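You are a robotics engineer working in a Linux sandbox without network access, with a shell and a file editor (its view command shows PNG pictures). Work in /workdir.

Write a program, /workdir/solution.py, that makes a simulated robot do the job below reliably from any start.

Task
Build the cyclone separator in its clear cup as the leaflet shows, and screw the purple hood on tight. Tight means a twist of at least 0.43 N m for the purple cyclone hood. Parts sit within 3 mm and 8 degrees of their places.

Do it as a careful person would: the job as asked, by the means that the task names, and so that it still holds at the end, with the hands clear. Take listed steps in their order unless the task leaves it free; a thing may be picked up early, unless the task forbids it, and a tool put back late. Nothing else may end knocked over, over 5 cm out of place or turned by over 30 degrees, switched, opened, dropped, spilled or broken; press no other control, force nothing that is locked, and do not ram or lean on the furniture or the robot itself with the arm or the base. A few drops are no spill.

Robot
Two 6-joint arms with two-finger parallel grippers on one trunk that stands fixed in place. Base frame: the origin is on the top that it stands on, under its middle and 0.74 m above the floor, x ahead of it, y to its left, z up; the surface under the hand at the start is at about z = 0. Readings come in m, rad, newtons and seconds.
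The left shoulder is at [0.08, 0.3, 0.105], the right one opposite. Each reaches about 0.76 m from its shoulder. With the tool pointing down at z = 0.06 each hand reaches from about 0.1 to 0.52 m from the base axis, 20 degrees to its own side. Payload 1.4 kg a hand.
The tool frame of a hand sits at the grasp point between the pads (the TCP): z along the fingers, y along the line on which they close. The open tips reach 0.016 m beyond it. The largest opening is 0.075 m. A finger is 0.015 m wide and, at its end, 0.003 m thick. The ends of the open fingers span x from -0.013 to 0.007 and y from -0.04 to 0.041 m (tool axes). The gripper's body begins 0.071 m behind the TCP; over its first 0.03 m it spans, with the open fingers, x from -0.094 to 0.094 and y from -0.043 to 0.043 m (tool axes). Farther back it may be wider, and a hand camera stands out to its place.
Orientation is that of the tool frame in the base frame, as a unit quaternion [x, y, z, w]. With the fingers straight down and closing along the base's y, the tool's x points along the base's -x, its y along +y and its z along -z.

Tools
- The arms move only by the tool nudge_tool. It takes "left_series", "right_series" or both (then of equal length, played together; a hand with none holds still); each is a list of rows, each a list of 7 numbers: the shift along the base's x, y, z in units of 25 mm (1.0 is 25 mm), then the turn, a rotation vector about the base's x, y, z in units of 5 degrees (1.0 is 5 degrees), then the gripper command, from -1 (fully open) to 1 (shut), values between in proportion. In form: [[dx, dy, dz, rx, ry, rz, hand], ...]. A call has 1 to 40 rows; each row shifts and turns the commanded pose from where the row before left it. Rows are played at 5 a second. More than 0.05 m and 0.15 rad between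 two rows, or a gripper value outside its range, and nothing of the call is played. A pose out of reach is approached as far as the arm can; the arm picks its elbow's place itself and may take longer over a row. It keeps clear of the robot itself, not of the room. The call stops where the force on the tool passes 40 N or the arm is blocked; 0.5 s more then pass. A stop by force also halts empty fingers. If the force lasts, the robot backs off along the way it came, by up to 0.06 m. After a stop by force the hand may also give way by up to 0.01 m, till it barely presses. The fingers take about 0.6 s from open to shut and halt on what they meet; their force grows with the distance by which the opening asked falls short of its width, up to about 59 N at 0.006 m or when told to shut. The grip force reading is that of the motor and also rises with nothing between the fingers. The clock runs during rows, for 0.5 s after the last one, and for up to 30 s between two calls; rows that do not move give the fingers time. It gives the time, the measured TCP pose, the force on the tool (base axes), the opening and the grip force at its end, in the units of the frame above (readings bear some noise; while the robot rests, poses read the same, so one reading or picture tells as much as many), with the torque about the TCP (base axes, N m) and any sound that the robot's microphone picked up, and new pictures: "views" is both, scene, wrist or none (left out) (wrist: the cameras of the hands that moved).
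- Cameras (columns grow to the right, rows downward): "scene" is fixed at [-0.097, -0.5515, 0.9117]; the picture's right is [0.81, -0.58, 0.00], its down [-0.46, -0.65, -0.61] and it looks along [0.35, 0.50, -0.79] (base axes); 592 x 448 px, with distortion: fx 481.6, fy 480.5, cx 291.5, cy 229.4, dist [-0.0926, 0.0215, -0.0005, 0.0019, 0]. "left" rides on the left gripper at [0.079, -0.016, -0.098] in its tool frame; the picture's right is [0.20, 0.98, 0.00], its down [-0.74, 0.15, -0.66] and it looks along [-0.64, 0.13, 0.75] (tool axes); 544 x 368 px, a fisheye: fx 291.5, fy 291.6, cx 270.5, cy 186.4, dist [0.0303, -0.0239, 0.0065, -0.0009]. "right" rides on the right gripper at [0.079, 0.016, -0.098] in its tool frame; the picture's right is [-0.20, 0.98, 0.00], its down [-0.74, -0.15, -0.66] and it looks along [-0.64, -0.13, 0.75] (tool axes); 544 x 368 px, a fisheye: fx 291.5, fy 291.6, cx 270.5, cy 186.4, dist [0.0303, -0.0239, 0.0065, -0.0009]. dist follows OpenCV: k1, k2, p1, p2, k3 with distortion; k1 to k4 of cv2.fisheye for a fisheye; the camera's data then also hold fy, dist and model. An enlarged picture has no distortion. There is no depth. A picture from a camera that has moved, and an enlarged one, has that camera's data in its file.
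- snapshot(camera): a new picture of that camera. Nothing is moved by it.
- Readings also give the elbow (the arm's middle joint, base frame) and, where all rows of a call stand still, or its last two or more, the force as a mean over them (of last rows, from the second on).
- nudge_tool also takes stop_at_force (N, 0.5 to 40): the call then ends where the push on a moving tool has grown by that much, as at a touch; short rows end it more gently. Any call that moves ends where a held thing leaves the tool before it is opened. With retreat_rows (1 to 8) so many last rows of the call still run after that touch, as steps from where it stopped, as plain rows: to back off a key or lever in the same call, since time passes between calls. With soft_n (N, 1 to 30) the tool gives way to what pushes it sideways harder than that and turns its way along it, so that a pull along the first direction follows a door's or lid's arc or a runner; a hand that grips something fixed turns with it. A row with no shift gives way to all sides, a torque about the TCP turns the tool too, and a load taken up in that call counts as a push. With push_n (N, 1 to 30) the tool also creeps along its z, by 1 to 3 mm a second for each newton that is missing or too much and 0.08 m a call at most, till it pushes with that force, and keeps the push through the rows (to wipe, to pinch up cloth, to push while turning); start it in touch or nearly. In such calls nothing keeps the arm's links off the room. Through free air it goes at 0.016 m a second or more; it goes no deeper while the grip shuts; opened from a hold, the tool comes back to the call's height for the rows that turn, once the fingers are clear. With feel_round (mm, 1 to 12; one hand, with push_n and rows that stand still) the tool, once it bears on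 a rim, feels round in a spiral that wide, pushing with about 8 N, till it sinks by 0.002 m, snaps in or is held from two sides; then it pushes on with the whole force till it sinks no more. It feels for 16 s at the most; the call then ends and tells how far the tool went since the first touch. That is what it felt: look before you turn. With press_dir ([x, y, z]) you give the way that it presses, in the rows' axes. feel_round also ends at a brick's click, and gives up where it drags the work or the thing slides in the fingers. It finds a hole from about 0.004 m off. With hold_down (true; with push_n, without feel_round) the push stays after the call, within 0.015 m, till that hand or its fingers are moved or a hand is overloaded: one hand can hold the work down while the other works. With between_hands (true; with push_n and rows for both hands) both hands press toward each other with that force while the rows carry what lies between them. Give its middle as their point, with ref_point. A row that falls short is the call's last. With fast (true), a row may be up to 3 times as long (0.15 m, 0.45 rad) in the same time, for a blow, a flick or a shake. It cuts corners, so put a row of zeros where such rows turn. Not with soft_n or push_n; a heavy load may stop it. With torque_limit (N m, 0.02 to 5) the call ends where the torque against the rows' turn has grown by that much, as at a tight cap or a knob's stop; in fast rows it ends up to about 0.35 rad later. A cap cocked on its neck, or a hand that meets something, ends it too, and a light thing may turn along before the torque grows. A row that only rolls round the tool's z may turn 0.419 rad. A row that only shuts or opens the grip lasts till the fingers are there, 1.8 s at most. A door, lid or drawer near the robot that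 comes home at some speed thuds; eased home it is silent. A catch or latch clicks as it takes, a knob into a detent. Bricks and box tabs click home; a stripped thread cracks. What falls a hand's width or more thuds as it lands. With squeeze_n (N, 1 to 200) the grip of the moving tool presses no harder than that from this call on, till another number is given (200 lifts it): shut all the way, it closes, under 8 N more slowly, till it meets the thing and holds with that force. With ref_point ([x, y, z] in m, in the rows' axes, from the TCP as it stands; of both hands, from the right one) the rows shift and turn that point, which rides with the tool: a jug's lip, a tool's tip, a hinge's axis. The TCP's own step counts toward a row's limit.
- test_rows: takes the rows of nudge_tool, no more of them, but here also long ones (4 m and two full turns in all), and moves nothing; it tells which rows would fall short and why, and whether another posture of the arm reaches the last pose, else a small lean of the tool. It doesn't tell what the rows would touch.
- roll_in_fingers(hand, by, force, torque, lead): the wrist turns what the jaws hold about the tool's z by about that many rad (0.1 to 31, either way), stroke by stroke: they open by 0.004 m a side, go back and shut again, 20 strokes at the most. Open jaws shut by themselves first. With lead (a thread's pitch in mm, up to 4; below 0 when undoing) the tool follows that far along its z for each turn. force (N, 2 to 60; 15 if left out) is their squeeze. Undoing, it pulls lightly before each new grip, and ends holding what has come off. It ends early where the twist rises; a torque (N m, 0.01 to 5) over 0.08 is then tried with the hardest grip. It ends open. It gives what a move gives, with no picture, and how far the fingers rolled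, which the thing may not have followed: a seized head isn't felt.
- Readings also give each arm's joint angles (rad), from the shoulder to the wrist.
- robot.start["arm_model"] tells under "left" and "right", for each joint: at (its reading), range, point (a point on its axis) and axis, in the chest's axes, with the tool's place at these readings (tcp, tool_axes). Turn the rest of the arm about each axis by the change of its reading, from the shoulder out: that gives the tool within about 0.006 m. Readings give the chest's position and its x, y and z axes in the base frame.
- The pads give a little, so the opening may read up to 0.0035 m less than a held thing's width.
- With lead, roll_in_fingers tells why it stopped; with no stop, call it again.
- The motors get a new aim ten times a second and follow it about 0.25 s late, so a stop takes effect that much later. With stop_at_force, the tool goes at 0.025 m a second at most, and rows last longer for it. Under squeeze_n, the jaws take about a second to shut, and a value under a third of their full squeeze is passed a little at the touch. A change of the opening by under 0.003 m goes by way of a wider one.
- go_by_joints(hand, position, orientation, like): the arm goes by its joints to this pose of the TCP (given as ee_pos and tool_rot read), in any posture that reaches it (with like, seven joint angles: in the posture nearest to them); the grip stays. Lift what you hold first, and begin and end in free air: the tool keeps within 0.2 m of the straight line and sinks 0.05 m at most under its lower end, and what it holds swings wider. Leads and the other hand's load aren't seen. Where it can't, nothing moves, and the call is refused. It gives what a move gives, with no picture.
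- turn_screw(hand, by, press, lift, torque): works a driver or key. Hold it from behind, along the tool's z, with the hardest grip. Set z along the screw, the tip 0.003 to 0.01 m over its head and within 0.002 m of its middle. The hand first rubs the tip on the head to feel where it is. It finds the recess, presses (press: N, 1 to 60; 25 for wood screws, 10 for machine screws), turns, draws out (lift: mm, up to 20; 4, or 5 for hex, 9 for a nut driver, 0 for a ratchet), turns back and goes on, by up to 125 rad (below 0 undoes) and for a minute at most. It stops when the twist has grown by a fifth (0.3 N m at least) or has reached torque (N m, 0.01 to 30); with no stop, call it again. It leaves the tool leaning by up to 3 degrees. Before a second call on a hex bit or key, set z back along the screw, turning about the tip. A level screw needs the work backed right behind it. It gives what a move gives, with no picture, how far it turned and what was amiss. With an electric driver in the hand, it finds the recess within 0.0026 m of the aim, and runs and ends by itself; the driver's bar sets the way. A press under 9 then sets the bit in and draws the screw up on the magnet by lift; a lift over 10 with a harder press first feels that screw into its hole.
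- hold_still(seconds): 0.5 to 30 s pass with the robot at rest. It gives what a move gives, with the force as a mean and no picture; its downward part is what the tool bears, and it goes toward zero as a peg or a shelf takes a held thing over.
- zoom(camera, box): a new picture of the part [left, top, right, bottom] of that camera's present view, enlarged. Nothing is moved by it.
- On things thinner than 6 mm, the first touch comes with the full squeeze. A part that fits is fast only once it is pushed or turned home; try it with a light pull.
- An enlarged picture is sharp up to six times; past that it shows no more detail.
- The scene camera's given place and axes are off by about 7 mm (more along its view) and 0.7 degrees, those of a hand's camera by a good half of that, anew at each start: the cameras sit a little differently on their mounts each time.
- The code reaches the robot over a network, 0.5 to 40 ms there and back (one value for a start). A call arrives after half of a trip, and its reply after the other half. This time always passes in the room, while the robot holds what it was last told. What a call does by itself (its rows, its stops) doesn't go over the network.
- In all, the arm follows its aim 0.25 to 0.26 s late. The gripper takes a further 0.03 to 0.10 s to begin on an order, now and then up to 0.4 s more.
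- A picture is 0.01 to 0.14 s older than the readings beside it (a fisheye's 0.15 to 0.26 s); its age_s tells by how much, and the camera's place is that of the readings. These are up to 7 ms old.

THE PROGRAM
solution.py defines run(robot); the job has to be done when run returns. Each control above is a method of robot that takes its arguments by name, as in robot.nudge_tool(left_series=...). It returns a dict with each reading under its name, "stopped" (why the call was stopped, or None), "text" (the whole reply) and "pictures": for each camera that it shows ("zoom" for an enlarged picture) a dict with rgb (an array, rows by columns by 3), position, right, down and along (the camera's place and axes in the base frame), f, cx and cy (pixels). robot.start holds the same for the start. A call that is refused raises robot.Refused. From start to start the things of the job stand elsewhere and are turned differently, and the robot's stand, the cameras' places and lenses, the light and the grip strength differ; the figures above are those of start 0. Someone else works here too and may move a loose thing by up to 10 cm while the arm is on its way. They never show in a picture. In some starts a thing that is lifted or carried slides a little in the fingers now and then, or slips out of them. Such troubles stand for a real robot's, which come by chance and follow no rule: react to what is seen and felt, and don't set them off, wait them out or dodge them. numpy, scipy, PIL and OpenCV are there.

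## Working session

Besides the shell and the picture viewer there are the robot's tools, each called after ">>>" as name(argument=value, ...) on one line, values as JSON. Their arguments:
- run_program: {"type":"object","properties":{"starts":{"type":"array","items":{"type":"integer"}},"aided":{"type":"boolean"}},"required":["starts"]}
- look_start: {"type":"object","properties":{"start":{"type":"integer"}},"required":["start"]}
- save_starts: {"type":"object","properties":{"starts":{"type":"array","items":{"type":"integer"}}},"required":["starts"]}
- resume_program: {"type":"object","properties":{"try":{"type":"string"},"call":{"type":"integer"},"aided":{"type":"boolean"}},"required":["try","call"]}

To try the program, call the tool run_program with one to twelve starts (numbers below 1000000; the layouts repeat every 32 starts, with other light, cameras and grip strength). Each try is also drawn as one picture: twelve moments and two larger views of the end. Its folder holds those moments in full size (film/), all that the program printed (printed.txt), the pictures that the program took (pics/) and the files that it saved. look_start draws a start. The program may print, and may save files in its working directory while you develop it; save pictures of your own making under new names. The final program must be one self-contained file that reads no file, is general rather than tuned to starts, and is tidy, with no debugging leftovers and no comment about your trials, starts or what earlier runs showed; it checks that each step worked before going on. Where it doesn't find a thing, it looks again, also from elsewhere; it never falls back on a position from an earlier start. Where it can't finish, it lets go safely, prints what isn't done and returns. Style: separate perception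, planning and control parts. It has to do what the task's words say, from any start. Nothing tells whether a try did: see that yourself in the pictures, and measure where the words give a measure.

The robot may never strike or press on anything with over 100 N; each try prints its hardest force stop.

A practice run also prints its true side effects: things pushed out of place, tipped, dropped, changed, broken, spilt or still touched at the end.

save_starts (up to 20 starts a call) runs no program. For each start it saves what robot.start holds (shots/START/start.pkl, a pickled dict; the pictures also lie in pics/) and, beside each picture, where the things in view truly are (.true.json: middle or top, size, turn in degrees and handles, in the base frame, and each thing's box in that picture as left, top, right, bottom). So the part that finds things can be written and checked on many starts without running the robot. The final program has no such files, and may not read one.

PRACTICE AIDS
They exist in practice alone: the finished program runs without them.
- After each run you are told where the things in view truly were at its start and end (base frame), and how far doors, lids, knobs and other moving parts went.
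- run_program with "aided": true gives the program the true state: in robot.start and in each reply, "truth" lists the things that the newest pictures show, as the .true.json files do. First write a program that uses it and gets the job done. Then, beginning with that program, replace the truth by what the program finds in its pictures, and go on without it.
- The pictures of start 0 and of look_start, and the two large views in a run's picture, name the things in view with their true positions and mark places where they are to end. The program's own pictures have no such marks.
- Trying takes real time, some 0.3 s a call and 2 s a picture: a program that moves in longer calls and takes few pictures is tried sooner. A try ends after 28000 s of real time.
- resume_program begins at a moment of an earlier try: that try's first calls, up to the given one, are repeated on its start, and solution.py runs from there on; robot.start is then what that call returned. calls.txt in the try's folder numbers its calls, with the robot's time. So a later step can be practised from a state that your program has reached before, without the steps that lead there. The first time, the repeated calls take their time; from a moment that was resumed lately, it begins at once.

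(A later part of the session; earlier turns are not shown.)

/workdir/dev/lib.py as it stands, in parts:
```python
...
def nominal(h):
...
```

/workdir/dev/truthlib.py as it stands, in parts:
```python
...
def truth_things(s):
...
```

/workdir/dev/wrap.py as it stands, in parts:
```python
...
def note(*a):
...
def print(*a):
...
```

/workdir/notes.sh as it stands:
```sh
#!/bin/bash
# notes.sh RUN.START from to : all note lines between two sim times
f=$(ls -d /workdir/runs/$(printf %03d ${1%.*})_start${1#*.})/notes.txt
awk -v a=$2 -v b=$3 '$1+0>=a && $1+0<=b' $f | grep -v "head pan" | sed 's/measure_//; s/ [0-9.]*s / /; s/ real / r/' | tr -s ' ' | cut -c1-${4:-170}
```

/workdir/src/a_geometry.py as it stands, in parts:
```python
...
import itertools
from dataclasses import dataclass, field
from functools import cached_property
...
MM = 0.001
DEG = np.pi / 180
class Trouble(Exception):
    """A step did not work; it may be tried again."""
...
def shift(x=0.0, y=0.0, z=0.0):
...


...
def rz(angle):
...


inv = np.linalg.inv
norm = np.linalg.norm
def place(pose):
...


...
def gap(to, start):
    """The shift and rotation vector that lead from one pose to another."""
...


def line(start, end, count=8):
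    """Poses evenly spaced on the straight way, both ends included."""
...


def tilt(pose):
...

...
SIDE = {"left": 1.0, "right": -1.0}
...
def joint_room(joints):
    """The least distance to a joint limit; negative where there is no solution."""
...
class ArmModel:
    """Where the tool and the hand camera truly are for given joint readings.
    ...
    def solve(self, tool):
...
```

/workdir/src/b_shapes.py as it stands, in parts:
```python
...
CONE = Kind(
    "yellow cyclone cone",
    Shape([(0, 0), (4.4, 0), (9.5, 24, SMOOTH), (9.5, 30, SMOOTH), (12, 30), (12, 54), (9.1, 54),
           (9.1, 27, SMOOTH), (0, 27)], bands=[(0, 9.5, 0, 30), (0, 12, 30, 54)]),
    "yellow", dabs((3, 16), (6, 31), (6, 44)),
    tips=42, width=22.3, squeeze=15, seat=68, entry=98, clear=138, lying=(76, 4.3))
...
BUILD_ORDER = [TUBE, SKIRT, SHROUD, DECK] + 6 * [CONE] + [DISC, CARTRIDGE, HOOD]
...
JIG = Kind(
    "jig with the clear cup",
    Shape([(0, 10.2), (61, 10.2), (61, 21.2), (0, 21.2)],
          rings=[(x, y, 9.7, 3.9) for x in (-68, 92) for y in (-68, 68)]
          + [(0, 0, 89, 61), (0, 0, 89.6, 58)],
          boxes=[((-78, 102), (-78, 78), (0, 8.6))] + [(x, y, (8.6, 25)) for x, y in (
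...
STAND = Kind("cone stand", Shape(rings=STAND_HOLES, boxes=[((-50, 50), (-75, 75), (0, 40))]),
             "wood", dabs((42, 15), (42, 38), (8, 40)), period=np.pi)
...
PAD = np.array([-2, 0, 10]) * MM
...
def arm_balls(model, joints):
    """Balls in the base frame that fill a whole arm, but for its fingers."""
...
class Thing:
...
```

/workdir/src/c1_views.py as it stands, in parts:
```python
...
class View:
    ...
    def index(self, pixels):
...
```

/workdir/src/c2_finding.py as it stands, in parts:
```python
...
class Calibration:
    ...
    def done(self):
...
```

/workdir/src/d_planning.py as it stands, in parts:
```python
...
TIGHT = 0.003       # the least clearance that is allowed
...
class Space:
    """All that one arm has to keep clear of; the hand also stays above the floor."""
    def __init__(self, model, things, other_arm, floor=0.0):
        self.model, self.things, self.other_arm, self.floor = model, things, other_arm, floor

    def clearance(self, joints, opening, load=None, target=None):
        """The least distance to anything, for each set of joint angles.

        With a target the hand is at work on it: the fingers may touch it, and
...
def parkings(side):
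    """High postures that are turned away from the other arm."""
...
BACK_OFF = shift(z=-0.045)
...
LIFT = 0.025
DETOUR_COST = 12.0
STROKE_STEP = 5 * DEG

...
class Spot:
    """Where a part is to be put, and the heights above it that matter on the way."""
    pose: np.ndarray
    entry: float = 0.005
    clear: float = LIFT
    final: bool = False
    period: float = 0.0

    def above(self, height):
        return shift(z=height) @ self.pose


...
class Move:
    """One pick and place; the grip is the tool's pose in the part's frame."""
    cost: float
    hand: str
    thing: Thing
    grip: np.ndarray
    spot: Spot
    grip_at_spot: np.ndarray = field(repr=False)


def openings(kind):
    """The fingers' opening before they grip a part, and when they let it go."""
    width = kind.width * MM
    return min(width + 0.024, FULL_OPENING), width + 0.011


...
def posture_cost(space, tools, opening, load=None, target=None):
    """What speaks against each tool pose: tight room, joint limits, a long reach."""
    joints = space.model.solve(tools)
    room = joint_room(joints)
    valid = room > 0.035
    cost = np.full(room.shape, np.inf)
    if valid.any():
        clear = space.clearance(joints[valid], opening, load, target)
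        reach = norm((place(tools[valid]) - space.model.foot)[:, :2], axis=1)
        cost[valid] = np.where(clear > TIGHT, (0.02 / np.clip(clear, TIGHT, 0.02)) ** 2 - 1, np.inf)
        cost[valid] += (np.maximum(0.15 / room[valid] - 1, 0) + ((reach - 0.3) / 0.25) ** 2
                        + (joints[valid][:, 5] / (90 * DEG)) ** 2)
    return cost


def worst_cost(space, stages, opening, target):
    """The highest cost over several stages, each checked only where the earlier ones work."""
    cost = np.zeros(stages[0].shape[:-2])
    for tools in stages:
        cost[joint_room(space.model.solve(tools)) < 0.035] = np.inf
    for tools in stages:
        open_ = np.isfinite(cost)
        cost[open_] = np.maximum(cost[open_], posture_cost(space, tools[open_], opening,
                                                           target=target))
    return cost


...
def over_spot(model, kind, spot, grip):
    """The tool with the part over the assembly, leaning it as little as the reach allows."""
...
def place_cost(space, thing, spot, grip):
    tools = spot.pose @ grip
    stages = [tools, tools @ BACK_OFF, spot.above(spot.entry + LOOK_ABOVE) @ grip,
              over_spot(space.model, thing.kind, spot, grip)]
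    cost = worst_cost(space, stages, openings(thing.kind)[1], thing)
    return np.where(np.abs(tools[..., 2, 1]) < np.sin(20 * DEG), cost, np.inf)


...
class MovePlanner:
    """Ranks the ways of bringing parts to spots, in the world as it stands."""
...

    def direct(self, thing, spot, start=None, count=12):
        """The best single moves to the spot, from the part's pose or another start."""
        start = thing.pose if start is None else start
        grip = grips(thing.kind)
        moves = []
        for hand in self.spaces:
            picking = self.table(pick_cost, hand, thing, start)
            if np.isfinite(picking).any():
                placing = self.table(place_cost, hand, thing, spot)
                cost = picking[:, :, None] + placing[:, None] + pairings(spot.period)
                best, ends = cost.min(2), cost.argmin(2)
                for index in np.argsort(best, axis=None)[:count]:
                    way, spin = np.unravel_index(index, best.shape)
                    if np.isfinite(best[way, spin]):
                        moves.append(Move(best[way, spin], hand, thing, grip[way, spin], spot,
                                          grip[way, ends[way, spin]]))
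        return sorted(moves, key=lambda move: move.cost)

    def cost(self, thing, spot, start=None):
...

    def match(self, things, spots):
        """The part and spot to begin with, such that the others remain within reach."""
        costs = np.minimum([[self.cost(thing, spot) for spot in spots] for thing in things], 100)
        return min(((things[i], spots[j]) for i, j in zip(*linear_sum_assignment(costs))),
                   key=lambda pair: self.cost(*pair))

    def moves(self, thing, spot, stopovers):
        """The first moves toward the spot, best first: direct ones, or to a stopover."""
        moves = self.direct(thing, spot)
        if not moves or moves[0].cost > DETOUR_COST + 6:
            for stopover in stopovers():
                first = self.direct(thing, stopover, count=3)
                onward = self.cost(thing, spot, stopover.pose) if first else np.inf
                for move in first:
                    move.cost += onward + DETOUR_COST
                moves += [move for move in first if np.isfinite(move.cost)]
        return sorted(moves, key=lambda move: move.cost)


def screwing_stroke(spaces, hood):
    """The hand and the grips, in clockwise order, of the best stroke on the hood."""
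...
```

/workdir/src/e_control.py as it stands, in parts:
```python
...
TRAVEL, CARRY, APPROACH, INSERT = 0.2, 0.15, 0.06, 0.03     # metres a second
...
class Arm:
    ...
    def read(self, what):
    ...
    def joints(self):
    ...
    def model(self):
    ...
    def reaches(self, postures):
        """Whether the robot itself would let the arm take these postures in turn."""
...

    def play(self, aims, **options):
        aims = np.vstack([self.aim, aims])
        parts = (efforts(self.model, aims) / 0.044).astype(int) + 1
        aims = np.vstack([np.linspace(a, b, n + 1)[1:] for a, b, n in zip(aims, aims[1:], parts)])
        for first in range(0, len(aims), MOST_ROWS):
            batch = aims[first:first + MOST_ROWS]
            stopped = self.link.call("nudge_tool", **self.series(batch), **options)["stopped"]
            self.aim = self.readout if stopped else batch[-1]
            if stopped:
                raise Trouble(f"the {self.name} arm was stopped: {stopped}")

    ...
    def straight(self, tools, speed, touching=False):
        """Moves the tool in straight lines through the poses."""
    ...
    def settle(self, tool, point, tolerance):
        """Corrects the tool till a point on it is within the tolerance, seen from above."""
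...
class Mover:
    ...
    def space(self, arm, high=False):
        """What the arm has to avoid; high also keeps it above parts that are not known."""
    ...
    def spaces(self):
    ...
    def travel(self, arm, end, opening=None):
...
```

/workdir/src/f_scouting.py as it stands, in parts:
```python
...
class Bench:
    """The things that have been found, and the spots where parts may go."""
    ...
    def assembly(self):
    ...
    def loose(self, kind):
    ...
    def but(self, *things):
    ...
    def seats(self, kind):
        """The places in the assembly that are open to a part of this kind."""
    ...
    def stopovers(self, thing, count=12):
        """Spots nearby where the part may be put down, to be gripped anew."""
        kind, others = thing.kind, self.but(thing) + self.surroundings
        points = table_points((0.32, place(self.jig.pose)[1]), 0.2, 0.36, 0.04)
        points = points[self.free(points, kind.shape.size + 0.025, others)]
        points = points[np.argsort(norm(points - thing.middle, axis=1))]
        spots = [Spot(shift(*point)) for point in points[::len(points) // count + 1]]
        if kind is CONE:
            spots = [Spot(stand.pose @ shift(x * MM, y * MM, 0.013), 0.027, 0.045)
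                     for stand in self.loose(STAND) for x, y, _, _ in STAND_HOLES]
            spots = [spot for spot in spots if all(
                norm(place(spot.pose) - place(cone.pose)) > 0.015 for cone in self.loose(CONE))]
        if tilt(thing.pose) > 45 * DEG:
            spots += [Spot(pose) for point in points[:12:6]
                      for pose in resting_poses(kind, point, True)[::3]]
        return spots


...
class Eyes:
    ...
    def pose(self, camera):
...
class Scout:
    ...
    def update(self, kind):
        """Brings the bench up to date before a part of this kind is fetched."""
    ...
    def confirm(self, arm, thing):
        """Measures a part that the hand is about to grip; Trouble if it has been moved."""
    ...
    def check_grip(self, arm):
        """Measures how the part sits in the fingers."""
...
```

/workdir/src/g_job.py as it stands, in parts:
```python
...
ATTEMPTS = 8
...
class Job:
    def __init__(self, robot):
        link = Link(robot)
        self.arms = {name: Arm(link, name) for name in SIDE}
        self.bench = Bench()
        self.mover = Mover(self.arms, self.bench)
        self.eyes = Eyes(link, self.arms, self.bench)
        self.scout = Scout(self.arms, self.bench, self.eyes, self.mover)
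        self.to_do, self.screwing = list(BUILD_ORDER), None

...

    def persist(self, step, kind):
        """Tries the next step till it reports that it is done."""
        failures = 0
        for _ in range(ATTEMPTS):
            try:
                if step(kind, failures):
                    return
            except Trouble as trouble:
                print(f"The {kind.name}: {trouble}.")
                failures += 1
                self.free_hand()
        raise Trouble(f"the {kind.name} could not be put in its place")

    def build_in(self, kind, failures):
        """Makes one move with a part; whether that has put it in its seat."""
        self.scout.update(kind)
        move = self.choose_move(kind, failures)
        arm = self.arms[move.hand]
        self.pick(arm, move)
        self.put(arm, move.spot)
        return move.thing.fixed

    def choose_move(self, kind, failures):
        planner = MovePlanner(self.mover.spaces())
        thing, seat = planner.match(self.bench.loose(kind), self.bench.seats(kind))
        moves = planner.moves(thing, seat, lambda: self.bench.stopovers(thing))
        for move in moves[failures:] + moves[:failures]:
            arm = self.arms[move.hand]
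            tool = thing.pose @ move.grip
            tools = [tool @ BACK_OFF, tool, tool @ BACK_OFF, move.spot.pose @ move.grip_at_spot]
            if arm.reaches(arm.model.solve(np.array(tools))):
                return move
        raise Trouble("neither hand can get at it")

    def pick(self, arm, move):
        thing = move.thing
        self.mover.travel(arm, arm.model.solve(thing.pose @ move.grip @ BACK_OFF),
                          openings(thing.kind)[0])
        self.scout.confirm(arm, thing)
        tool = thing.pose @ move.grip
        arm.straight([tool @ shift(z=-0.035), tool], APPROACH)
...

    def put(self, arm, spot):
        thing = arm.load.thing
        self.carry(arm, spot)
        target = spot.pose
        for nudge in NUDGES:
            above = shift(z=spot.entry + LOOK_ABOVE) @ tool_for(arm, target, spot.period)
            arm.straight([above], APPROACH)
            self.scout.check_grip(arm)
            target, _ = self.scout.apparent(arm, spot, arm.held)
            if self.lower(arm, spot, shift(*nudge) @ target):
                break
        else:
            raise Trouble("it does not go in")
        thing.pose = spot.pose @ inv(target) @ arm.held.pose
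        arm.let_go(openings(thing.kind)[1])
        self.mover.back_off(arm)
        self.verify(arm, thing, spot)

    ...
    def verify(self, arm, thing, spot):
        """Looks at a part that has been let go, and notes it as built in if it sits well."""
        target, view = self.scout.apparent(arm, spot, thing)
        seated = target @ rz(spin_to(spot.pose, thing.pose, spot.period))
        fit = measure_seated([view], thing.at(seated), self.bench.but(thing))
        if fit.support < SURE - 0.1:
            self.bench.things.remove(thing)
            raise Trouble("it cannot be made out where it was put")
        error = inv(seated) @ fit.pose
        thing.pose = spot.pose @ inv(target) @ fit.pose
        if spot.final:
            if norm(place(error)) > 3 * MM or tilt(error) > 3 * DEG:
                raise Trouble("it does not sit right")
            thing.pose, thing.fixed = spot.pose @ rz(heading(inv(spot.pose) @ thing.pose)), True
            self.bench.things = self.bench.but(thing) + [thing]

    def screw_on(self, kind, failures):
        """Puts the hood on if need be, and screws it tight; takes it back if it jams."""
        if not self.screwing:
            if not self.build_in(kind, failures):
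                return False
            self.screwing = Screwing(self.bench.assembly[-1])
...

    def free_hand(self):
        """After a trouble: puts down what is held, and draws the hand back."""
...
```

View /workdir/runs/025_start33/film.png

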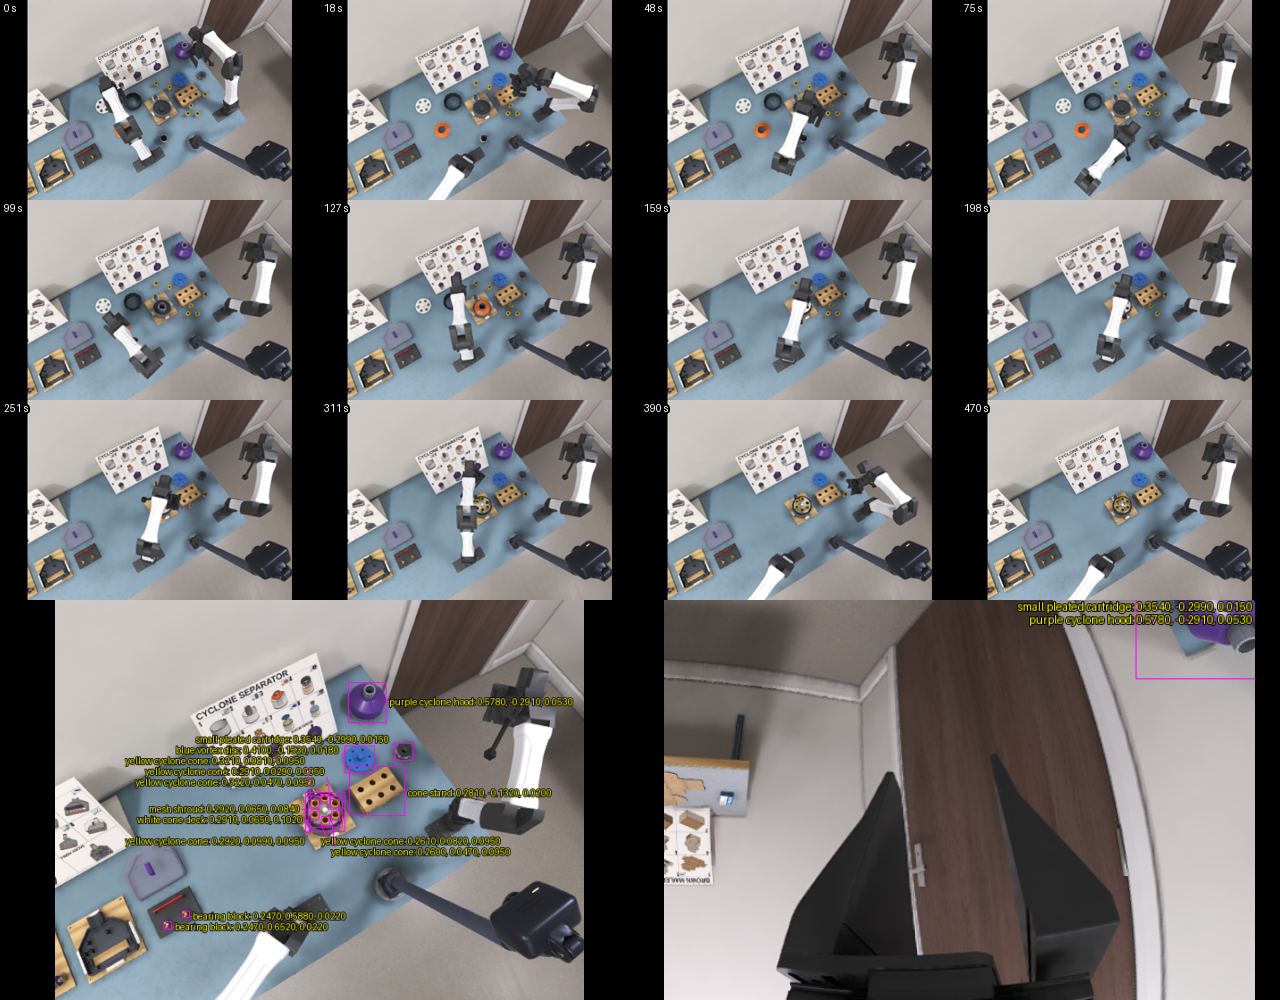

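```bash
cd /workdir; ./notes.sh 25.33 300 313 200 | grep -v " v0"; ./notes.sh 25.36 290 302 200 | grep -v " v0"; ./notes.sh 25.33 386.95 398 200 | grep -v " v0"; ./notes.sh 25.33 361.1 384 160
```

```text
 300.3 #188 assembly v172 sup 0.65 n 947 top moves [-0.0 0.8 0.5] [-0.1 0.2 -0.1]
 300.3 #189 seated v172 cone sup 0.82 n 97 moved [0.9 -0.5 -0.3 0.2 -0.5 -0.0] err[0.3 1.0 -0.0] tilt 0.4/0 true[323 82 95]
 300.3 == choose_move r594 YELLOW CYCLONE CONE left cost 7.7 pitch 30 final True[31 33 78 44 69 -37][32 -5 110 56 64 -51]
 306.6 #197 loose v183 cone sup 0.70 n 357 moved [-2.4 -1.2 0.4 0.1 0.2 0.0] err[-1.1 -1.1 0.4] tilt 0.1/0 true[455 13 27]
 312.8 #199 held v184 cone sup 0.69 n 286 moved [0.2 -0.1 -0.6 0.9 -0.6 -0.0] err[0.1 -1.9 0.6] tilt 1.2/1 true[454 13 50]
 312.8 PRINT The yellow cyclone cone: it cannot be put in as it is held.
 290.2 #175 assembly v133 sup 0.53 n 1489 top moves [-1.1 0.6 0.1] [-0.1 -0.1 0.3]
 290.2 #176 seated v133 cone sup 0.72 n 140 moved [-0.4 -0.7 0.3 0.6 -0.4 0.0] err[0.9 -0.3 0.4] tilt 0.8/0 true[260 -53 95]
 290.2 == choose_move r571 YELLOW CYCLONE CONE right cost 8.1 pitch 55 final True[76 24 106 70 98 -24][24 -9 124 36 40 -49]
 295.1 #183 loose v141 cone sup 0.74 n 308 moved [-1.0 -1.5 2.7 -1.1 -0.2 -0.3] err[-1.0 -1.1 1.6] tilt 77.2/77 true[167 -100 10]
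 301.5 #185 held v142 cone sup 0.81 n 202 moved [0.1 -0.9 0.1 -1.1 -0.2 -0.4] err[-0.7 -0.2 0.7] tilt 78.8/78 true[167 -102 34]
 301.5 PRINT The yellow cyclone cone: it cannot be put in as it is held.
 390.4 #230 loose v224 cone sup 0.61 n 260 moved [0.5 2.2 0.6 -1.3 0.3 -0.0] err[2.5 2.0 0.2] tilt 1.4/0 true[224 -223 27]
 397.2 #232 held v225 cone sup 0.66 n 283 moved [-0.3 -1.7 0.8 1.3 1.2 -0.0] err[2.0 0.3 1.4] tilt 1.9/2 true[221 -224 49]
 397.2 PRINT The yellow cyclone cone: it cannot be put in as it is held.
 397.2 test_rows: right hand would fall short: row 1 (row 1: the arm would meet the robot's body; short by 0.046 m and 0.733 rad; another posture of the arm reaches the last pose)
 361.1 l v0.06 at [285 149 161] err [-1.3 0.4 0.0 -0.1 0.1 0.1] F [-2 -0 -1] Mz 0.03 w 33.6
 361.1 #214 assembly v202 sup 0.59 n 1685 top moves [0.0 -0.5 1.3] [-0.1 -0.0 -0.3]
 361.1 #215 seated v202 cone sup 0.73 n 153 moved [0.9 2.1 -0.7 1.6 -0.3 0.0] err[0.4 -1.3 0.5] tilt 1.5/0 true[293 102 95]
 361.1 == choose_move r717 YELLOW CYCLONE CONE right cost 15.0 pitch 45 final True[51 5 105 36 55 -43][70 11 95 49 131 65]
 369.9 l v0.20 at [-106 650 271] err [-0.2 1.7 -1.9 -0.1 0.3 0.1] F [0 0 -1] Mz -0.03 w 33.6
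 375.3 r v0.20 at [264 22 153] err [-0.3 1.0 -0.9 -0.5 -0.3 0.1] F [1 -0 1] Mz -0.02 w 45.9
 375.3 #222 loose v213 cone sup 0.74 n 183 moved [-0.7 3.6 2.3 -0.7 0.2 -0.0] err[-1.6 -0.3 0.3] tilt 1.7/0 true[262 49 95]
 377.3 r v0.06 at [256 55 123] err [0.1 -0.5 -1.5 -0.1 0.1 0.3] F [1 -0 0] Mz 0.00 w 45.9
 383.2 PRINT The yellow cyclone cone: the fingers closed to 30 mm.
```

```bash
cd /workdir; cat > dev/final.py <<'EOF'
"""last true places of the built-in parts relative to the cup axis (mm)"""
import sys,glob,pickle,numpy as np
def load(n):
    out=[]
    with open(n,'rb') as f:
        while True:
            try: out.append(pickle.load(f))
            except Exception: return out
Z=dict(tube=48,skirt=59,shroud=84,deck=102,cone=95,disc=131,cartridge=141,hood=132)
for d in [d for n in sys.argv[1:] for d in sorted(glob.glob('/workdir/runs/%03d_start%s'%(int(n.split('.')[0]),n.split('.')[1] if '.' in n else '*')))]:
    V=load(d+'/views.pkl'); cup=next(t for v in V for t in v['truth'] if t['name'].endswith('cup')); ax=np.array(cup['centre'][:2])-(0.016,0)
    last={}; cones=[]
    for v in V:
        c=[t for t in v['truth'] if t['name'].endswith('cone') and np.hypot(*(np.array(t['centre'][:2])-ax))<0.05]
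        if len(c)>=len(cones): cones=c
        for t in v['truth']: last[t['name'].split()[-1]]=t
    s=d.split('/')[-1]
    for k in Z:
        if k in last and k!='cone':
            p=np.array(last[k]['centre'])*1000; e=np.r_[p[:2]-ax*1000,p[2]-Z[k]]
            s+=' %s(%s%s)'%(k[:4],','.join('%.0f'%x for x in e),' t%s'%last[k]['tilt'] if last[k]['tilt']>1 else '')
    s+=' cones r '+' '.join('%.0f'%(np.hypot(*(np.array(t['centre'][:2])-ax))*1000) for t in cones)
    print(s.replace('-0,','0,').replace('-0)','0)'))
EOF
python3 dev/final.py 24 25; python3 - <<'EOF'
import pickle
V=[]
with open('/workdir/runs/025_start35/views.pkl','rb') as f:
    while True:
        try: V.append(pickle.load(f))
        except EOFError: break
print([t for t in V[-1]['truth']][:3])
EOF
```

```text
024_start32 tube(0,-1,0) skir(0,-1,0) shro(0,0,0) deck(1,0,0) disc(2,1,0) cart(3,1,0) hood(0,0,6) cones r 34 35 35 34 37 37
025_start33 tube(0,1,0) skir(0,0,0) shro(1,1,0) deck(2,1,0) disc(118,-218,-113) cart(62,-364,-126) hood(286,-356,-79) cones r 37 33 33 36 34 37
025_start34 tube(1,0,0) skir(1,0,0) shro(0,0,0) deck(230,346,-92) disc(127,-177,-113) cart(-41,-375,-126) hood(146,-323,-79) cones r 
025_start35 tube(1,0,0) skir(1,1,0) shro(1,1,0) deck(1,1,0) disc(1,1,0) cart(2,1,0) hood(0,0,6) cones r 34 36 35 36 35 34
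025_start36 tube(0,1,0) skir(0,1,0) shro(-1,0,0) deck(-1,-1,0) disc(-1,0,0) cart(-1,0,0) hood(0,0,6) cones r 34 35 35 34 34 36
[{'name': 'grey dust tube', 'centre': [0.293, -0.135, 0.048], 'size': [0.051, 0.051, 0.067], 'yaw': 84.0, 'tilt': 0, 'foot_top_z': [0.014, 0.081]}, {'name': 'orange dust skirt', 'centre': [0.293, -0.134, 0.059], 'size': [0.1, 0.1, 0.028], 'yaw': 141.0, 'tilt': 0, 'foot_top_z': [0.045, 0.073]}, {'name': 'mesh shroud', 'centre': [0.293, -0.134, 0.084], 'size': [0.121, 0.121, 0.05], 'yaw': -117.0, 'tilt': 0, 'foot_top_z': [0.059, 0.109]}]
```

```bash
cd /workdir; python3 - <<'EOF'
import re
def sub(path,a,b,n=1):
    s=open(path).read(); assert s.count(a)>=1,(path,a); assert n==0 or s.count(a)==n,(path,a,s.count(a)); open(path,'w').write(s.replace(a,b))
P='src/d_planning.py'
sub(P,'''        self.model, self.things, self.other_arm, self.floor = model, things, other_arm, floor
''','''        self.model, self.things, self.other_arm, self.floor = model, things, other_arm, floor

    def among(self, things):
        return Space(self.model, [*self.things, *things], self.other_arm, self.floor)
''')
sub(P,'''    period: float = 0.0

    def above''','''    period: float = 0.0
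    neighbours: tuple = ()      # things that may come to stand round it

    def above''')
sub(P,'''    grip_at_spot: np.ndarray = field(repr=False)

''','''    grip_at_spot: np.ndarray

    def resembles(self, other):
        """From 0 to 1, how much the other move comes to the same."""
        angle = norm(gap(self.thing.pose @ self.grip, other.thing.pose @ other.grip)[3:])
        return (self.hand == other.hand) * np.exp(-(angle / (25 * DEG)) ** 2)

''')
sub(P,'''    valid = room > 0.035
''','''    valid = room > LEAST_ROOM
''')
sub(P,'''        cost[valid] = np.where(clear > TIGHT, (0.02 / np.clip(clear, TIGHT, 0.02)) ** 2 - 1, np.inf)
        cost[valid] += (np.maximum(0.15 / room[valid] - 1, 0) + ((reach - 0.3) / 0.25) ** 2
                        + (joints[valid][:, 5] / (90 * DEG)) ** 2)
''','''        cost[valid] = np.where(clear > 0, (0.02 / np.clip(clear, 1e-4, 0.02)) ** 2 - 1, np.inf)
        cost[valid] += (np.maximum(0.15 / room[valid], 1) ** 2 - 1 + ((reach - 0.3) / 0.25) ** 2
                        + (joints[valid][:, 5] / (90 * DEG)) ** 2)
''')
sub(P,"cost[joint_room(space.model.solve(tools)) < 0.035] = np.inf","cost[joint_room(space.model.solve(tools)) < LEAST_ROOM] = np.inf")
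sub(P,'''DETOUR_COST = 12.0
''','''LEAST_ROOM = 0.01
DETOUR_COST = 12.0
HIGHEST_COST = 45.0
''')
sub(P,'''    cost = worst_cost(space, stages, openings(thing.kind)[1], thing)
    return np.where(np.abs''','''    cost = worst_cost(space.among(spot.neighbours), stages, openings(thing.kind)[1], thing)
    return np.where(np.abs''')
sub(P,"def direct(self, thing, spot, start=None, count=12):","def direct(self, thing, spot, start=None, count=60):")
sub(P,"                    if np.isfinite(best[way, spin]):\n","                    if best[way, spin] < HIGHEST_COST:\n")
a=open(P).read(); i=a.index('    def match(self'); j=a.index('    def moves(self')
a=a[:i]+'''    def costs(self, things, spots):
        return np.minimum([[self.cost(thing, spot) for spot in spots] for thing in things],
                          HIGHEST_COST)

    def match(self, things, spots):
        """The part and spot to begin with: the pair that would lose most by waiting."""
        crowded = [replace(spot, neighbours=[Thing(things[0].kind, other.pose, fixed=True)
                                             for other in spots if other is not spot])
                   for spot in spots]
        now = self.costs(things, spots)
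        later = self.costs(things, crowded) if len(spots) > 1 else now
        urgency = later - 1.5 * now
        i, j = max(zip(*linear_sum_assignment(now + 0.5 * later)), key=lambda pair: urgency[pair])
        return things[i], spots[j]

'''+a[j:]
open(P,'w').write(a)
sub('src/a_geometry.py','from dataclasses import dataclass, field','from dataclasses import dataclass, field, replace')

G='src/g_job.py'
a=open(G).read(); i=a.index('    def persist(self'); j=a.index('    def put(self')
a=a[:i]+'''    def persist(self, step, kind):
        """Tries the next step till it reports that it is done."""
        self.failed_moves = []
        for _ in range(ATTEMPTS):
            try:
                if step(kind):
                    return
            except Trouble as trouble:
                print(f"The {kind.name}: {trouble}.")
                try:
                    self.free_hand()
                except Trouble as trouble:
                    print(f"While drawing back: {trouble}.")
        raise Trouble(f"the {kind.name} could not be put in its place")

    def build_in(self, kind):
        """Makes one move with a part; whether that has put it in its seat."""
        self.scout.update(kind)
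        move = self.choose_move(kind)
        arm = self.arms[move.hand]
        try:
            self.pick(arm, move)
            self.put(arm, move.spot)
        except Trouble:
            self.failed_moves.append(move)
            raise
        return move.thing.fixed

    def choose_move(self, kind):
        """The best move, shunning those that are like the ones that failed."""
        planner = MovePlanner(self.mover.spaces())
        thing, seat = planner.match(self.bench.loose(kind), self.bench.seats(kind))
        moves = planner.moves(thing, seat, lambda: self.bench.stopovers(thing))
        if not moves:
            raise Trouble("neither hand can get at it")
        return min(moves, key=lambda move: move.cost
                   + 1.5 * sum(move.resembles(other) for other in self.failed_moves) ** 2)

    def pick(self, arm, move):
        thing = move.thing
        self.mover.travel(arm, arm.model.solve(thing.pose @ move.grip @ BACK_OFF),
                          openings(thing.kind)[0])
        self.scout.confirm(arm, thing)
        tool = thing.pose @ move.grip
        arm.check_reach(tool)
        arm.straight([tool @ shift(z=-0.035), tool], APPROACH)
        arm.settle(tool, PAD, 1.8 * MM)
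        arm.grip(thing)
        arm.straight([shift(z=LIFT) @ arm.tool], APPROACH)
        self.scout.check_grip(arm)

    def carry(self, arm, spot):
        """Brings the held part over the spot, turned as suits the arm best."""
        thing = arm.load.thing
        options = rz(np.arange(0, 2 * np.pi - DEG, spot.period or 3 * DEG)) @ inv(arm.load.pose)
        costs = place_cost(self.mover.space(arm), thing, spot, options)
        if not np.isfinite(costs.min()):
            raise Trouble("it cannot be put in as it is held")
        grip = options[costs.argmin()]
        self.mover.travel(arm, arm.model.solve(over_spot(arm.model, thing.kind, spot, grip)))
        arm.check_reach(spot.pose @ grip)

'''+a[j:]
open(G,'w').write(a)
sub(G,"self.to_do, self.screwing = list(BUILD_ORDER), None","self.to_do, self.failed_moves, self.screwing = list(BUILD_ORDER), [], None")
sub(G,"def screw_on(self, kind, failures):","def screw_on(self, kind):")
sub(G,"self.build_in(kind, failures)","self.build_in(kind)")
sub(G,'''            if norm(place(error)) > 3 * MM or tilt(error) > 3 * DEG:
''','''            too_high = place(error)[2] > 3.5 * MM or tilt(error) > (
                3 * DEG if thing.kind.shape.radius > 0.04 else 6 * DEG)
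            if too_high or norm(place(error)[:2]) > 5 * MM:
''')
E='src/e_control.py'
sub(E,'''    def play(self, aims, **options):''','''    def check_reach(self, tool):
        if not self.reaches(self.model.solve(line(self.tool, tool, 5)[1:])):
            raise Trouble(f"the {self.name} arm cannot get there")

    def play(self, aims, **options):''')
sub('src/f_scouting.py','shift(x * MM, y * MM, 0.013), 0.027, 0.045','shift(x * MM, y * MM, 0.010), 0.030, 0.048')
EOF
cat >> dev/wrap.py <<'EOF'
import resource
_run2=run
def run(robot):
    _run2(robot); note('END maxrss MB',resource.getrusage(resource.RUSAGE_SELF).ru_maxrss//1024,'cpu %.0f'%time.process_time())
EOF
./build.sh dev; cat dev/truthlib.py; ls dev; ls shots | head -30
```

```text
2367 solution.py
KIND={k.name.split()[-1]:k for k in BUILD_ORDER+[STAND]}; KIND['cup']=JIG
def from_truth(ts):
    out=[]
    for t in ts:
        n=t['name'].split()[-1]
        if n not in KIND: continue
        k=KIND[n]; x,y,z=t['centre']; yaw=t['yaw']*DEG
        if k is JIG: T=shift(x-0.016,y)
        elif k is STAND: T=shift(x,y)@rz(yaw+np.pi/2)
        elif t['tilt']>60: T=shift(x,y,0.0095)@rz(yaw)@ry(77*DEG)@shift(z=-0.027)
        else: T=shift(x,y,t['foot_top_z'][0])@rz(yaw)
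        out.append(Thing(k,T,k is JIG))
    return out
def truth_things(s):
    import glob,json
    seen={}
    for f in glob.glob(f'/workdir/shots/{s}/pics/*.true.json'):
        for t in json.load(open(f))['things']: seen[(t['name'],*t['centre'])]=t
    ts=list(seen.values())
    if not any('cup' in t['name'] for t in ts):
        c=[t for t in ts if 'cover' in t['name']][0]; ts.append(dict(name='cup',centre=[c['centre'][0]-0.118,c['centre'][1]-0.555,0],yaw=0))
    return from_truth(ts)
base.py
bundle.py
cal0.py
cam.py
digest.py
dims.py
e1.py
e10.py
e11.py
e12.py
e13.py
e2.py
e3.py
e4.py
e5.py
e6.py
e7.py
e8.py
e9.py
exp_lib2.py
explore_lib.py
final.py
geo.py
kin.py
lib.py
model0.py
photo.py
plantest.py
sag.py
shapes0.py
truthlib.py
wrap.py
0
1
10
11
12
13
14
15
2
3
4
5
6
7
8
9
```

```bash
cd /workdir; cat dev/plantest.py
```

```text
import sys,json,glob,pickle,time
for f in ('a_geometry','b_shapes','d_planning'): exec(open(f'/workdir/src/{f}.py').read())
np.set_printoptions(precision=3,suppress=True,linewidth=160)
KIND={k.name.split()[-1]:k for k in BUILD_ORDER+[STAND,LEAFLET]}; KIND['cup']=JIG
def truth_things(s):
    seen={}
    for f in glob.glob(f'/workdir/shots/{s}/pics/*.true.json'):
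        for t in json.load(open(f))['things']: seen[(t['name'],*t['centre'])]=t
    ts=list(seen.values())
    if not any('cup' in t['name'] for t in ts):
        c=[t for t in ts if 'cover' in t['name']][0]; ts.append(dict(name='cup',centre=[c['centre'][0]-0.118,c['centre'][1]-0.555,0],yaw=0))
    return from_truth(ts)
def from_truth(ts):
    out=[]
    for t in ts:
        n=t['name'].split()[-1]
        if n not in KIND or (n=='leaflet' and 'cyclone' not in t['name']): continue
        k=KIND[n]; x,y,z=t['centre']; yaw=t['yaw']*DEG
        if k is JIG: T=shift(x-0.016,y)
        elif k is STAND: T=shift(x,y)@rz(yaw+np.pi/2)
        elif k is LEAFLET: T=shift(x-0.0965,y)
        elif t['tilt']>60: T=shift(x,y,0.0095)@rz(yaw)@ry(77*DEG)@shift(z=-0.027)
        else: T=shift(x,y,t['foot_top_z'][0])@rz(yaw)
        out.append(Thing(k,T,k is JIG))
    return out
def nominal(h):
    s=SIDE[h]; return frame([[0.2028*s,0.9792,0],[-0.7385,0.153*s,-0.657],[-0.643,0.1333*s,0.754]],(0.079,-0.016*s,-0.098))
def describe(m,model):
    T=m.thing.pose@m.grip; U=m.spot.pose@m.grip_at_spot
    p=np.degrees(np.arcsin(-m.grip[2,0])); q=model.solve(T); u=model.solve(U)
    return '%s c%.1f p%.0f r%.2f/%.2f J6 %.0f/%.0f%s'%(m.hand[0],m.cost,p,norm((place(T)-model.foot)[:2]),norm((place(U)-model.foot)[:2]),np.degrees(q[5]),np.degrees(u[5]),'' if m.spot.final else ' RELAY')
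def main(s,paths=False):
    things=truth_things(s); jig=[t for t in things if t.kind is JIG][0]
    if not any(t.kind is STAND for t in things): things.append(Thing(STAND,jig.pose@shift(-0.01,-0.195)))
    stand=[t for t in things if t.kind is STAND][0]
    if not any(t.kind is LEAFLET for t in things): things.append(Thing(LEAFLET,jig.pose@shift(0.2475)))
    things+=[Thing(MAST,shift()),Thing(NEXT_BENCH,jig.pose)]+[Thing(ARM_FOOT,shift(*BASE*(1,sd,0))) for sd in (1,-1)]
    M={h:ArmModel(SIDE[h],nominal(h)) for h in SIDE}
    park={h:M[h].solve(shift(*M[h].foot)@rz(SIDE[h]*45*DEG)@shift(0.25,0,0.28)@pointing(0,40*DEG)) for h in SIDE}
    spaces={h:Space(M[h],things,arm_balls(M[o],park[o])) for h,o in (('left','right'),('right','left'))}
    holes=[Spot(jig.pose@shift(x,y,0.069),0.027,0.069,True) for x,y,_ in apply(rz(np.pi/2),circle(0.035,6))]
    print('LAYOUT',s,place(jig.pose)[:2],len(things)); cur=dict(park)
    for kind in BUILD_ORDER:
        t0=time.time(); loose=[t for t in things if t.kind is kind and not t.fixed]
        if not loose: print('  missing',kind.name); continue
        spots=holes if kind is CONE else [Spot(jig.pose@shift(z=kind.seat*MM)@rz(np.pi/2),(kind.entry-kind.seat)*MM,(kind.clear-kind.seat)*MM,True,kind.period)]
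        P=MovePlanner(spaces); thing,spot=P.match(loose,spots)
        def stop():
            if kind is CONE: return [Spot(stand.pose@shift(x*MM,y*MM,0.013),0.027,0.045) for x,y,_,_ in STAND_HOLES]
            xs,ys=grid(np.arange(0.14,0.5,0.06),place(jig.pose)[1]+span(0.36,0.06)); pts=np.c_[xs,ys,0*xs+0.01]
            free=np.min([t.kind.shape.distance(apply(inv(t.pose),pts)) for t in things if t is not thing],0)-kind.shape.radius
            return [Spot(shift(x,y)) for x,y,_ in pts[free>0.03]]
        ms=P.moves(thing,spot,stop)
        if not ms: print('  %-9s NO MOVE'%kind.name.split()[-1],place(thing.pose)[:2]); m=None
        else:
            m=ms[0]; extra=''
            if paths:
                sp=spaces[m.hand]; mod=M[m.hand]; T=thing.pose@m.grip
                r1=routes(sp,cur[m.hand],mod.solve(T@BACK_OFF),openings(kind)[0]); load=Load(thing,inv(m.grip))
                r2=routes(sp,mod.solve(shift(z=LIFT)@T),mod.solve(over_spot(mod,kind,m.spot,m.grip_at_spot)),kind.width*MM,load)
                cur[m.hand]=mod.solve(m.spot.pose@m.grip_at_spot@BACK_OFF)
                for r,ld,o in ((r1,None,openings(kind)[0]),(r2,load,kind.width*MM)):
                    if not r: extra+=' NOROUTE'
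                    else: Q=timed(mod,r[0],0.06); c=sp.clearance(Q,o,ld); extra+=' | L%.2f zmax%.2f c%.0f n<15:%d'%(efforts(mod,r[0]).sum(),place(mod.tool(Q))[:,2].max(),c.min()*1000,(c<0.015).sum())
            if paths or m.cost>7 or not m.spot.final: print('  %-9s'%kind.name.split()[-1],place(thing.pose)[:2],describe(m,M[m.hand]),'%.1fs'%(time.time()-t0),extra)
        thing.pose=spot.pose; thing.fixed=True
        if kind is CONE: holes=[h for h in holes if h is not spot]
    h,g=screwing_stroke(spaces,thing); print('  screw',h,len(g),np.degrees(np.arcsin(-g[0][2,0])).round())
if __name__=='__main__':
    for s in sys.argv[2:]: main(int(s),sys.argv[1]=='p')
```

```bash
cd /workdir; cat > dev/plantest.py <<'EOF'
exec(open('/workdir/dev/lib.py').read())
def world(s):
    b=Bench(); b.things=truth_things(s); b.jig=[t for t in b.things if t.kind is JIG][0]
    b.things=[b.jig]+b.but(b.jig)
    if not b.loose(STAND): b.things.append(Thing(STAND,b.jig.pose@shift(-0.01,-0.195)))
    M={h:ArmModel(SIDE[h],nominal(h)) for h in SIDE}; park={h:parkings(SIDE[h])[1] for h in SIDE}
    spaces=lambda:{h:Space(M[h],b.obstacles,arm_balls(M[o],park[o])) for h,o in (('left','right'),('right','left'))}
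    return b,M,park,spaces
def main(s):
    b,M,park,spaces=world(s); out='L%-2d %s'%(s,(place(b.jig.pose)[:2]*1000).round()); t0=time.time()
    for kind in BUILD_ORDER:
        if not b.loose(kind): out+=' %s:missing'%kind.name.split()[-1]; continue
        for _ in range(4):
            P=MovePlanner(spaces()); thing,seat=P.match(b.loose(kind),b.seats(kind)); ms=P.moves(thing,seat,lambda:b.stopovers(thing))
            if not ms: out+=' %s:NONE'%kind.name.split()[-1][:4]; break
            m=ms[0]
            if m.cost>3 or kind is CONE: out+=' %s%s%.0f'%('' if kind is CONE else kind.name.split()[-1][:4]+':',m.hand[0],m.cost)+('' if m.spot.final else '>')
            if m.spot.final: break
            thing.pose=m.spot.pose
        thing.pose,thing.fixed=seat.pose,True; b.things=b.but(thing)+[thing]
    h,g=screwing_stroke(spaces(),b.assembly[-1]); print(out,'screw',h,len(g),'%.0fs'%(time.time()-t0),flush=True)
if __name__=='__main__':
    for s in sys.argv[1:]: main(int(s))
EOF
export OMP_NUM_THREADS=1; (python3 dev/plantest.py 0 1 2 3 4 5 6 7 > /tmp/p1.txt 2>&1 &); python3 dev/plantest.py 8 9 10 11 12 13 14 15 > /tmp/p2.txt 2>&1; sleep 8; cat /tmp/p1.txt /tmp/p2.txt
```

```text
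L0  [292.  65.] r1 l1 r1 l1 l7 r12 screw left 21 6s
L1  [292.  65.] l0 r2 l0 r1 l8 r8 screw left 21 6s
L2  [292. -85.] r1 l2 r1 r1 r9 r11 screw right 21 6s
L3  [ 292. -135.] r0 l1 r0 r2 l7 r7 screw right 17 6s
L4  [292. -35.] r1 l0 l0 r7 l7 cone:NONE screw right 21 6s
L5  [292. -35.] r1 l2 r1 l1 r7 l7 screw right 21 7s
L6  [ 292. -135.] r1 r0 r0 r7 l7 r9 screw right 17 7s
L7  [292.  65.] l1 r1 r0 l2 r7 l7 screw left 21 7s
L8  [292.  15.] l1 r1 l0 r1 l7 r8 screw left 21 7s
L9  [242. -85.] r1 r0 l0 r7 l7 cone:missing screw left 21 6s
L10 [ 292. -335.] r0 r1 r1 r7 r8 r10 screw right 17 4s
L11 [292. -35.] r0 l1 l0 r1 r7 l8 screw right 21 6s
L12 [ 292. -235.] r0 r1 r1 r7 r9 r10 screw right 17 5s
L13 [ 292. -335.] r1 r2 r1 r7 r9 r11 screw right 17 5s
L14 [292.  65.] l1 r1 l0 l1 r7 l9 screw left 21 7s
L15 [292. -85.] r1 r1 l2 r0 l7 r7 cart:l5 screw right 21 7s
```

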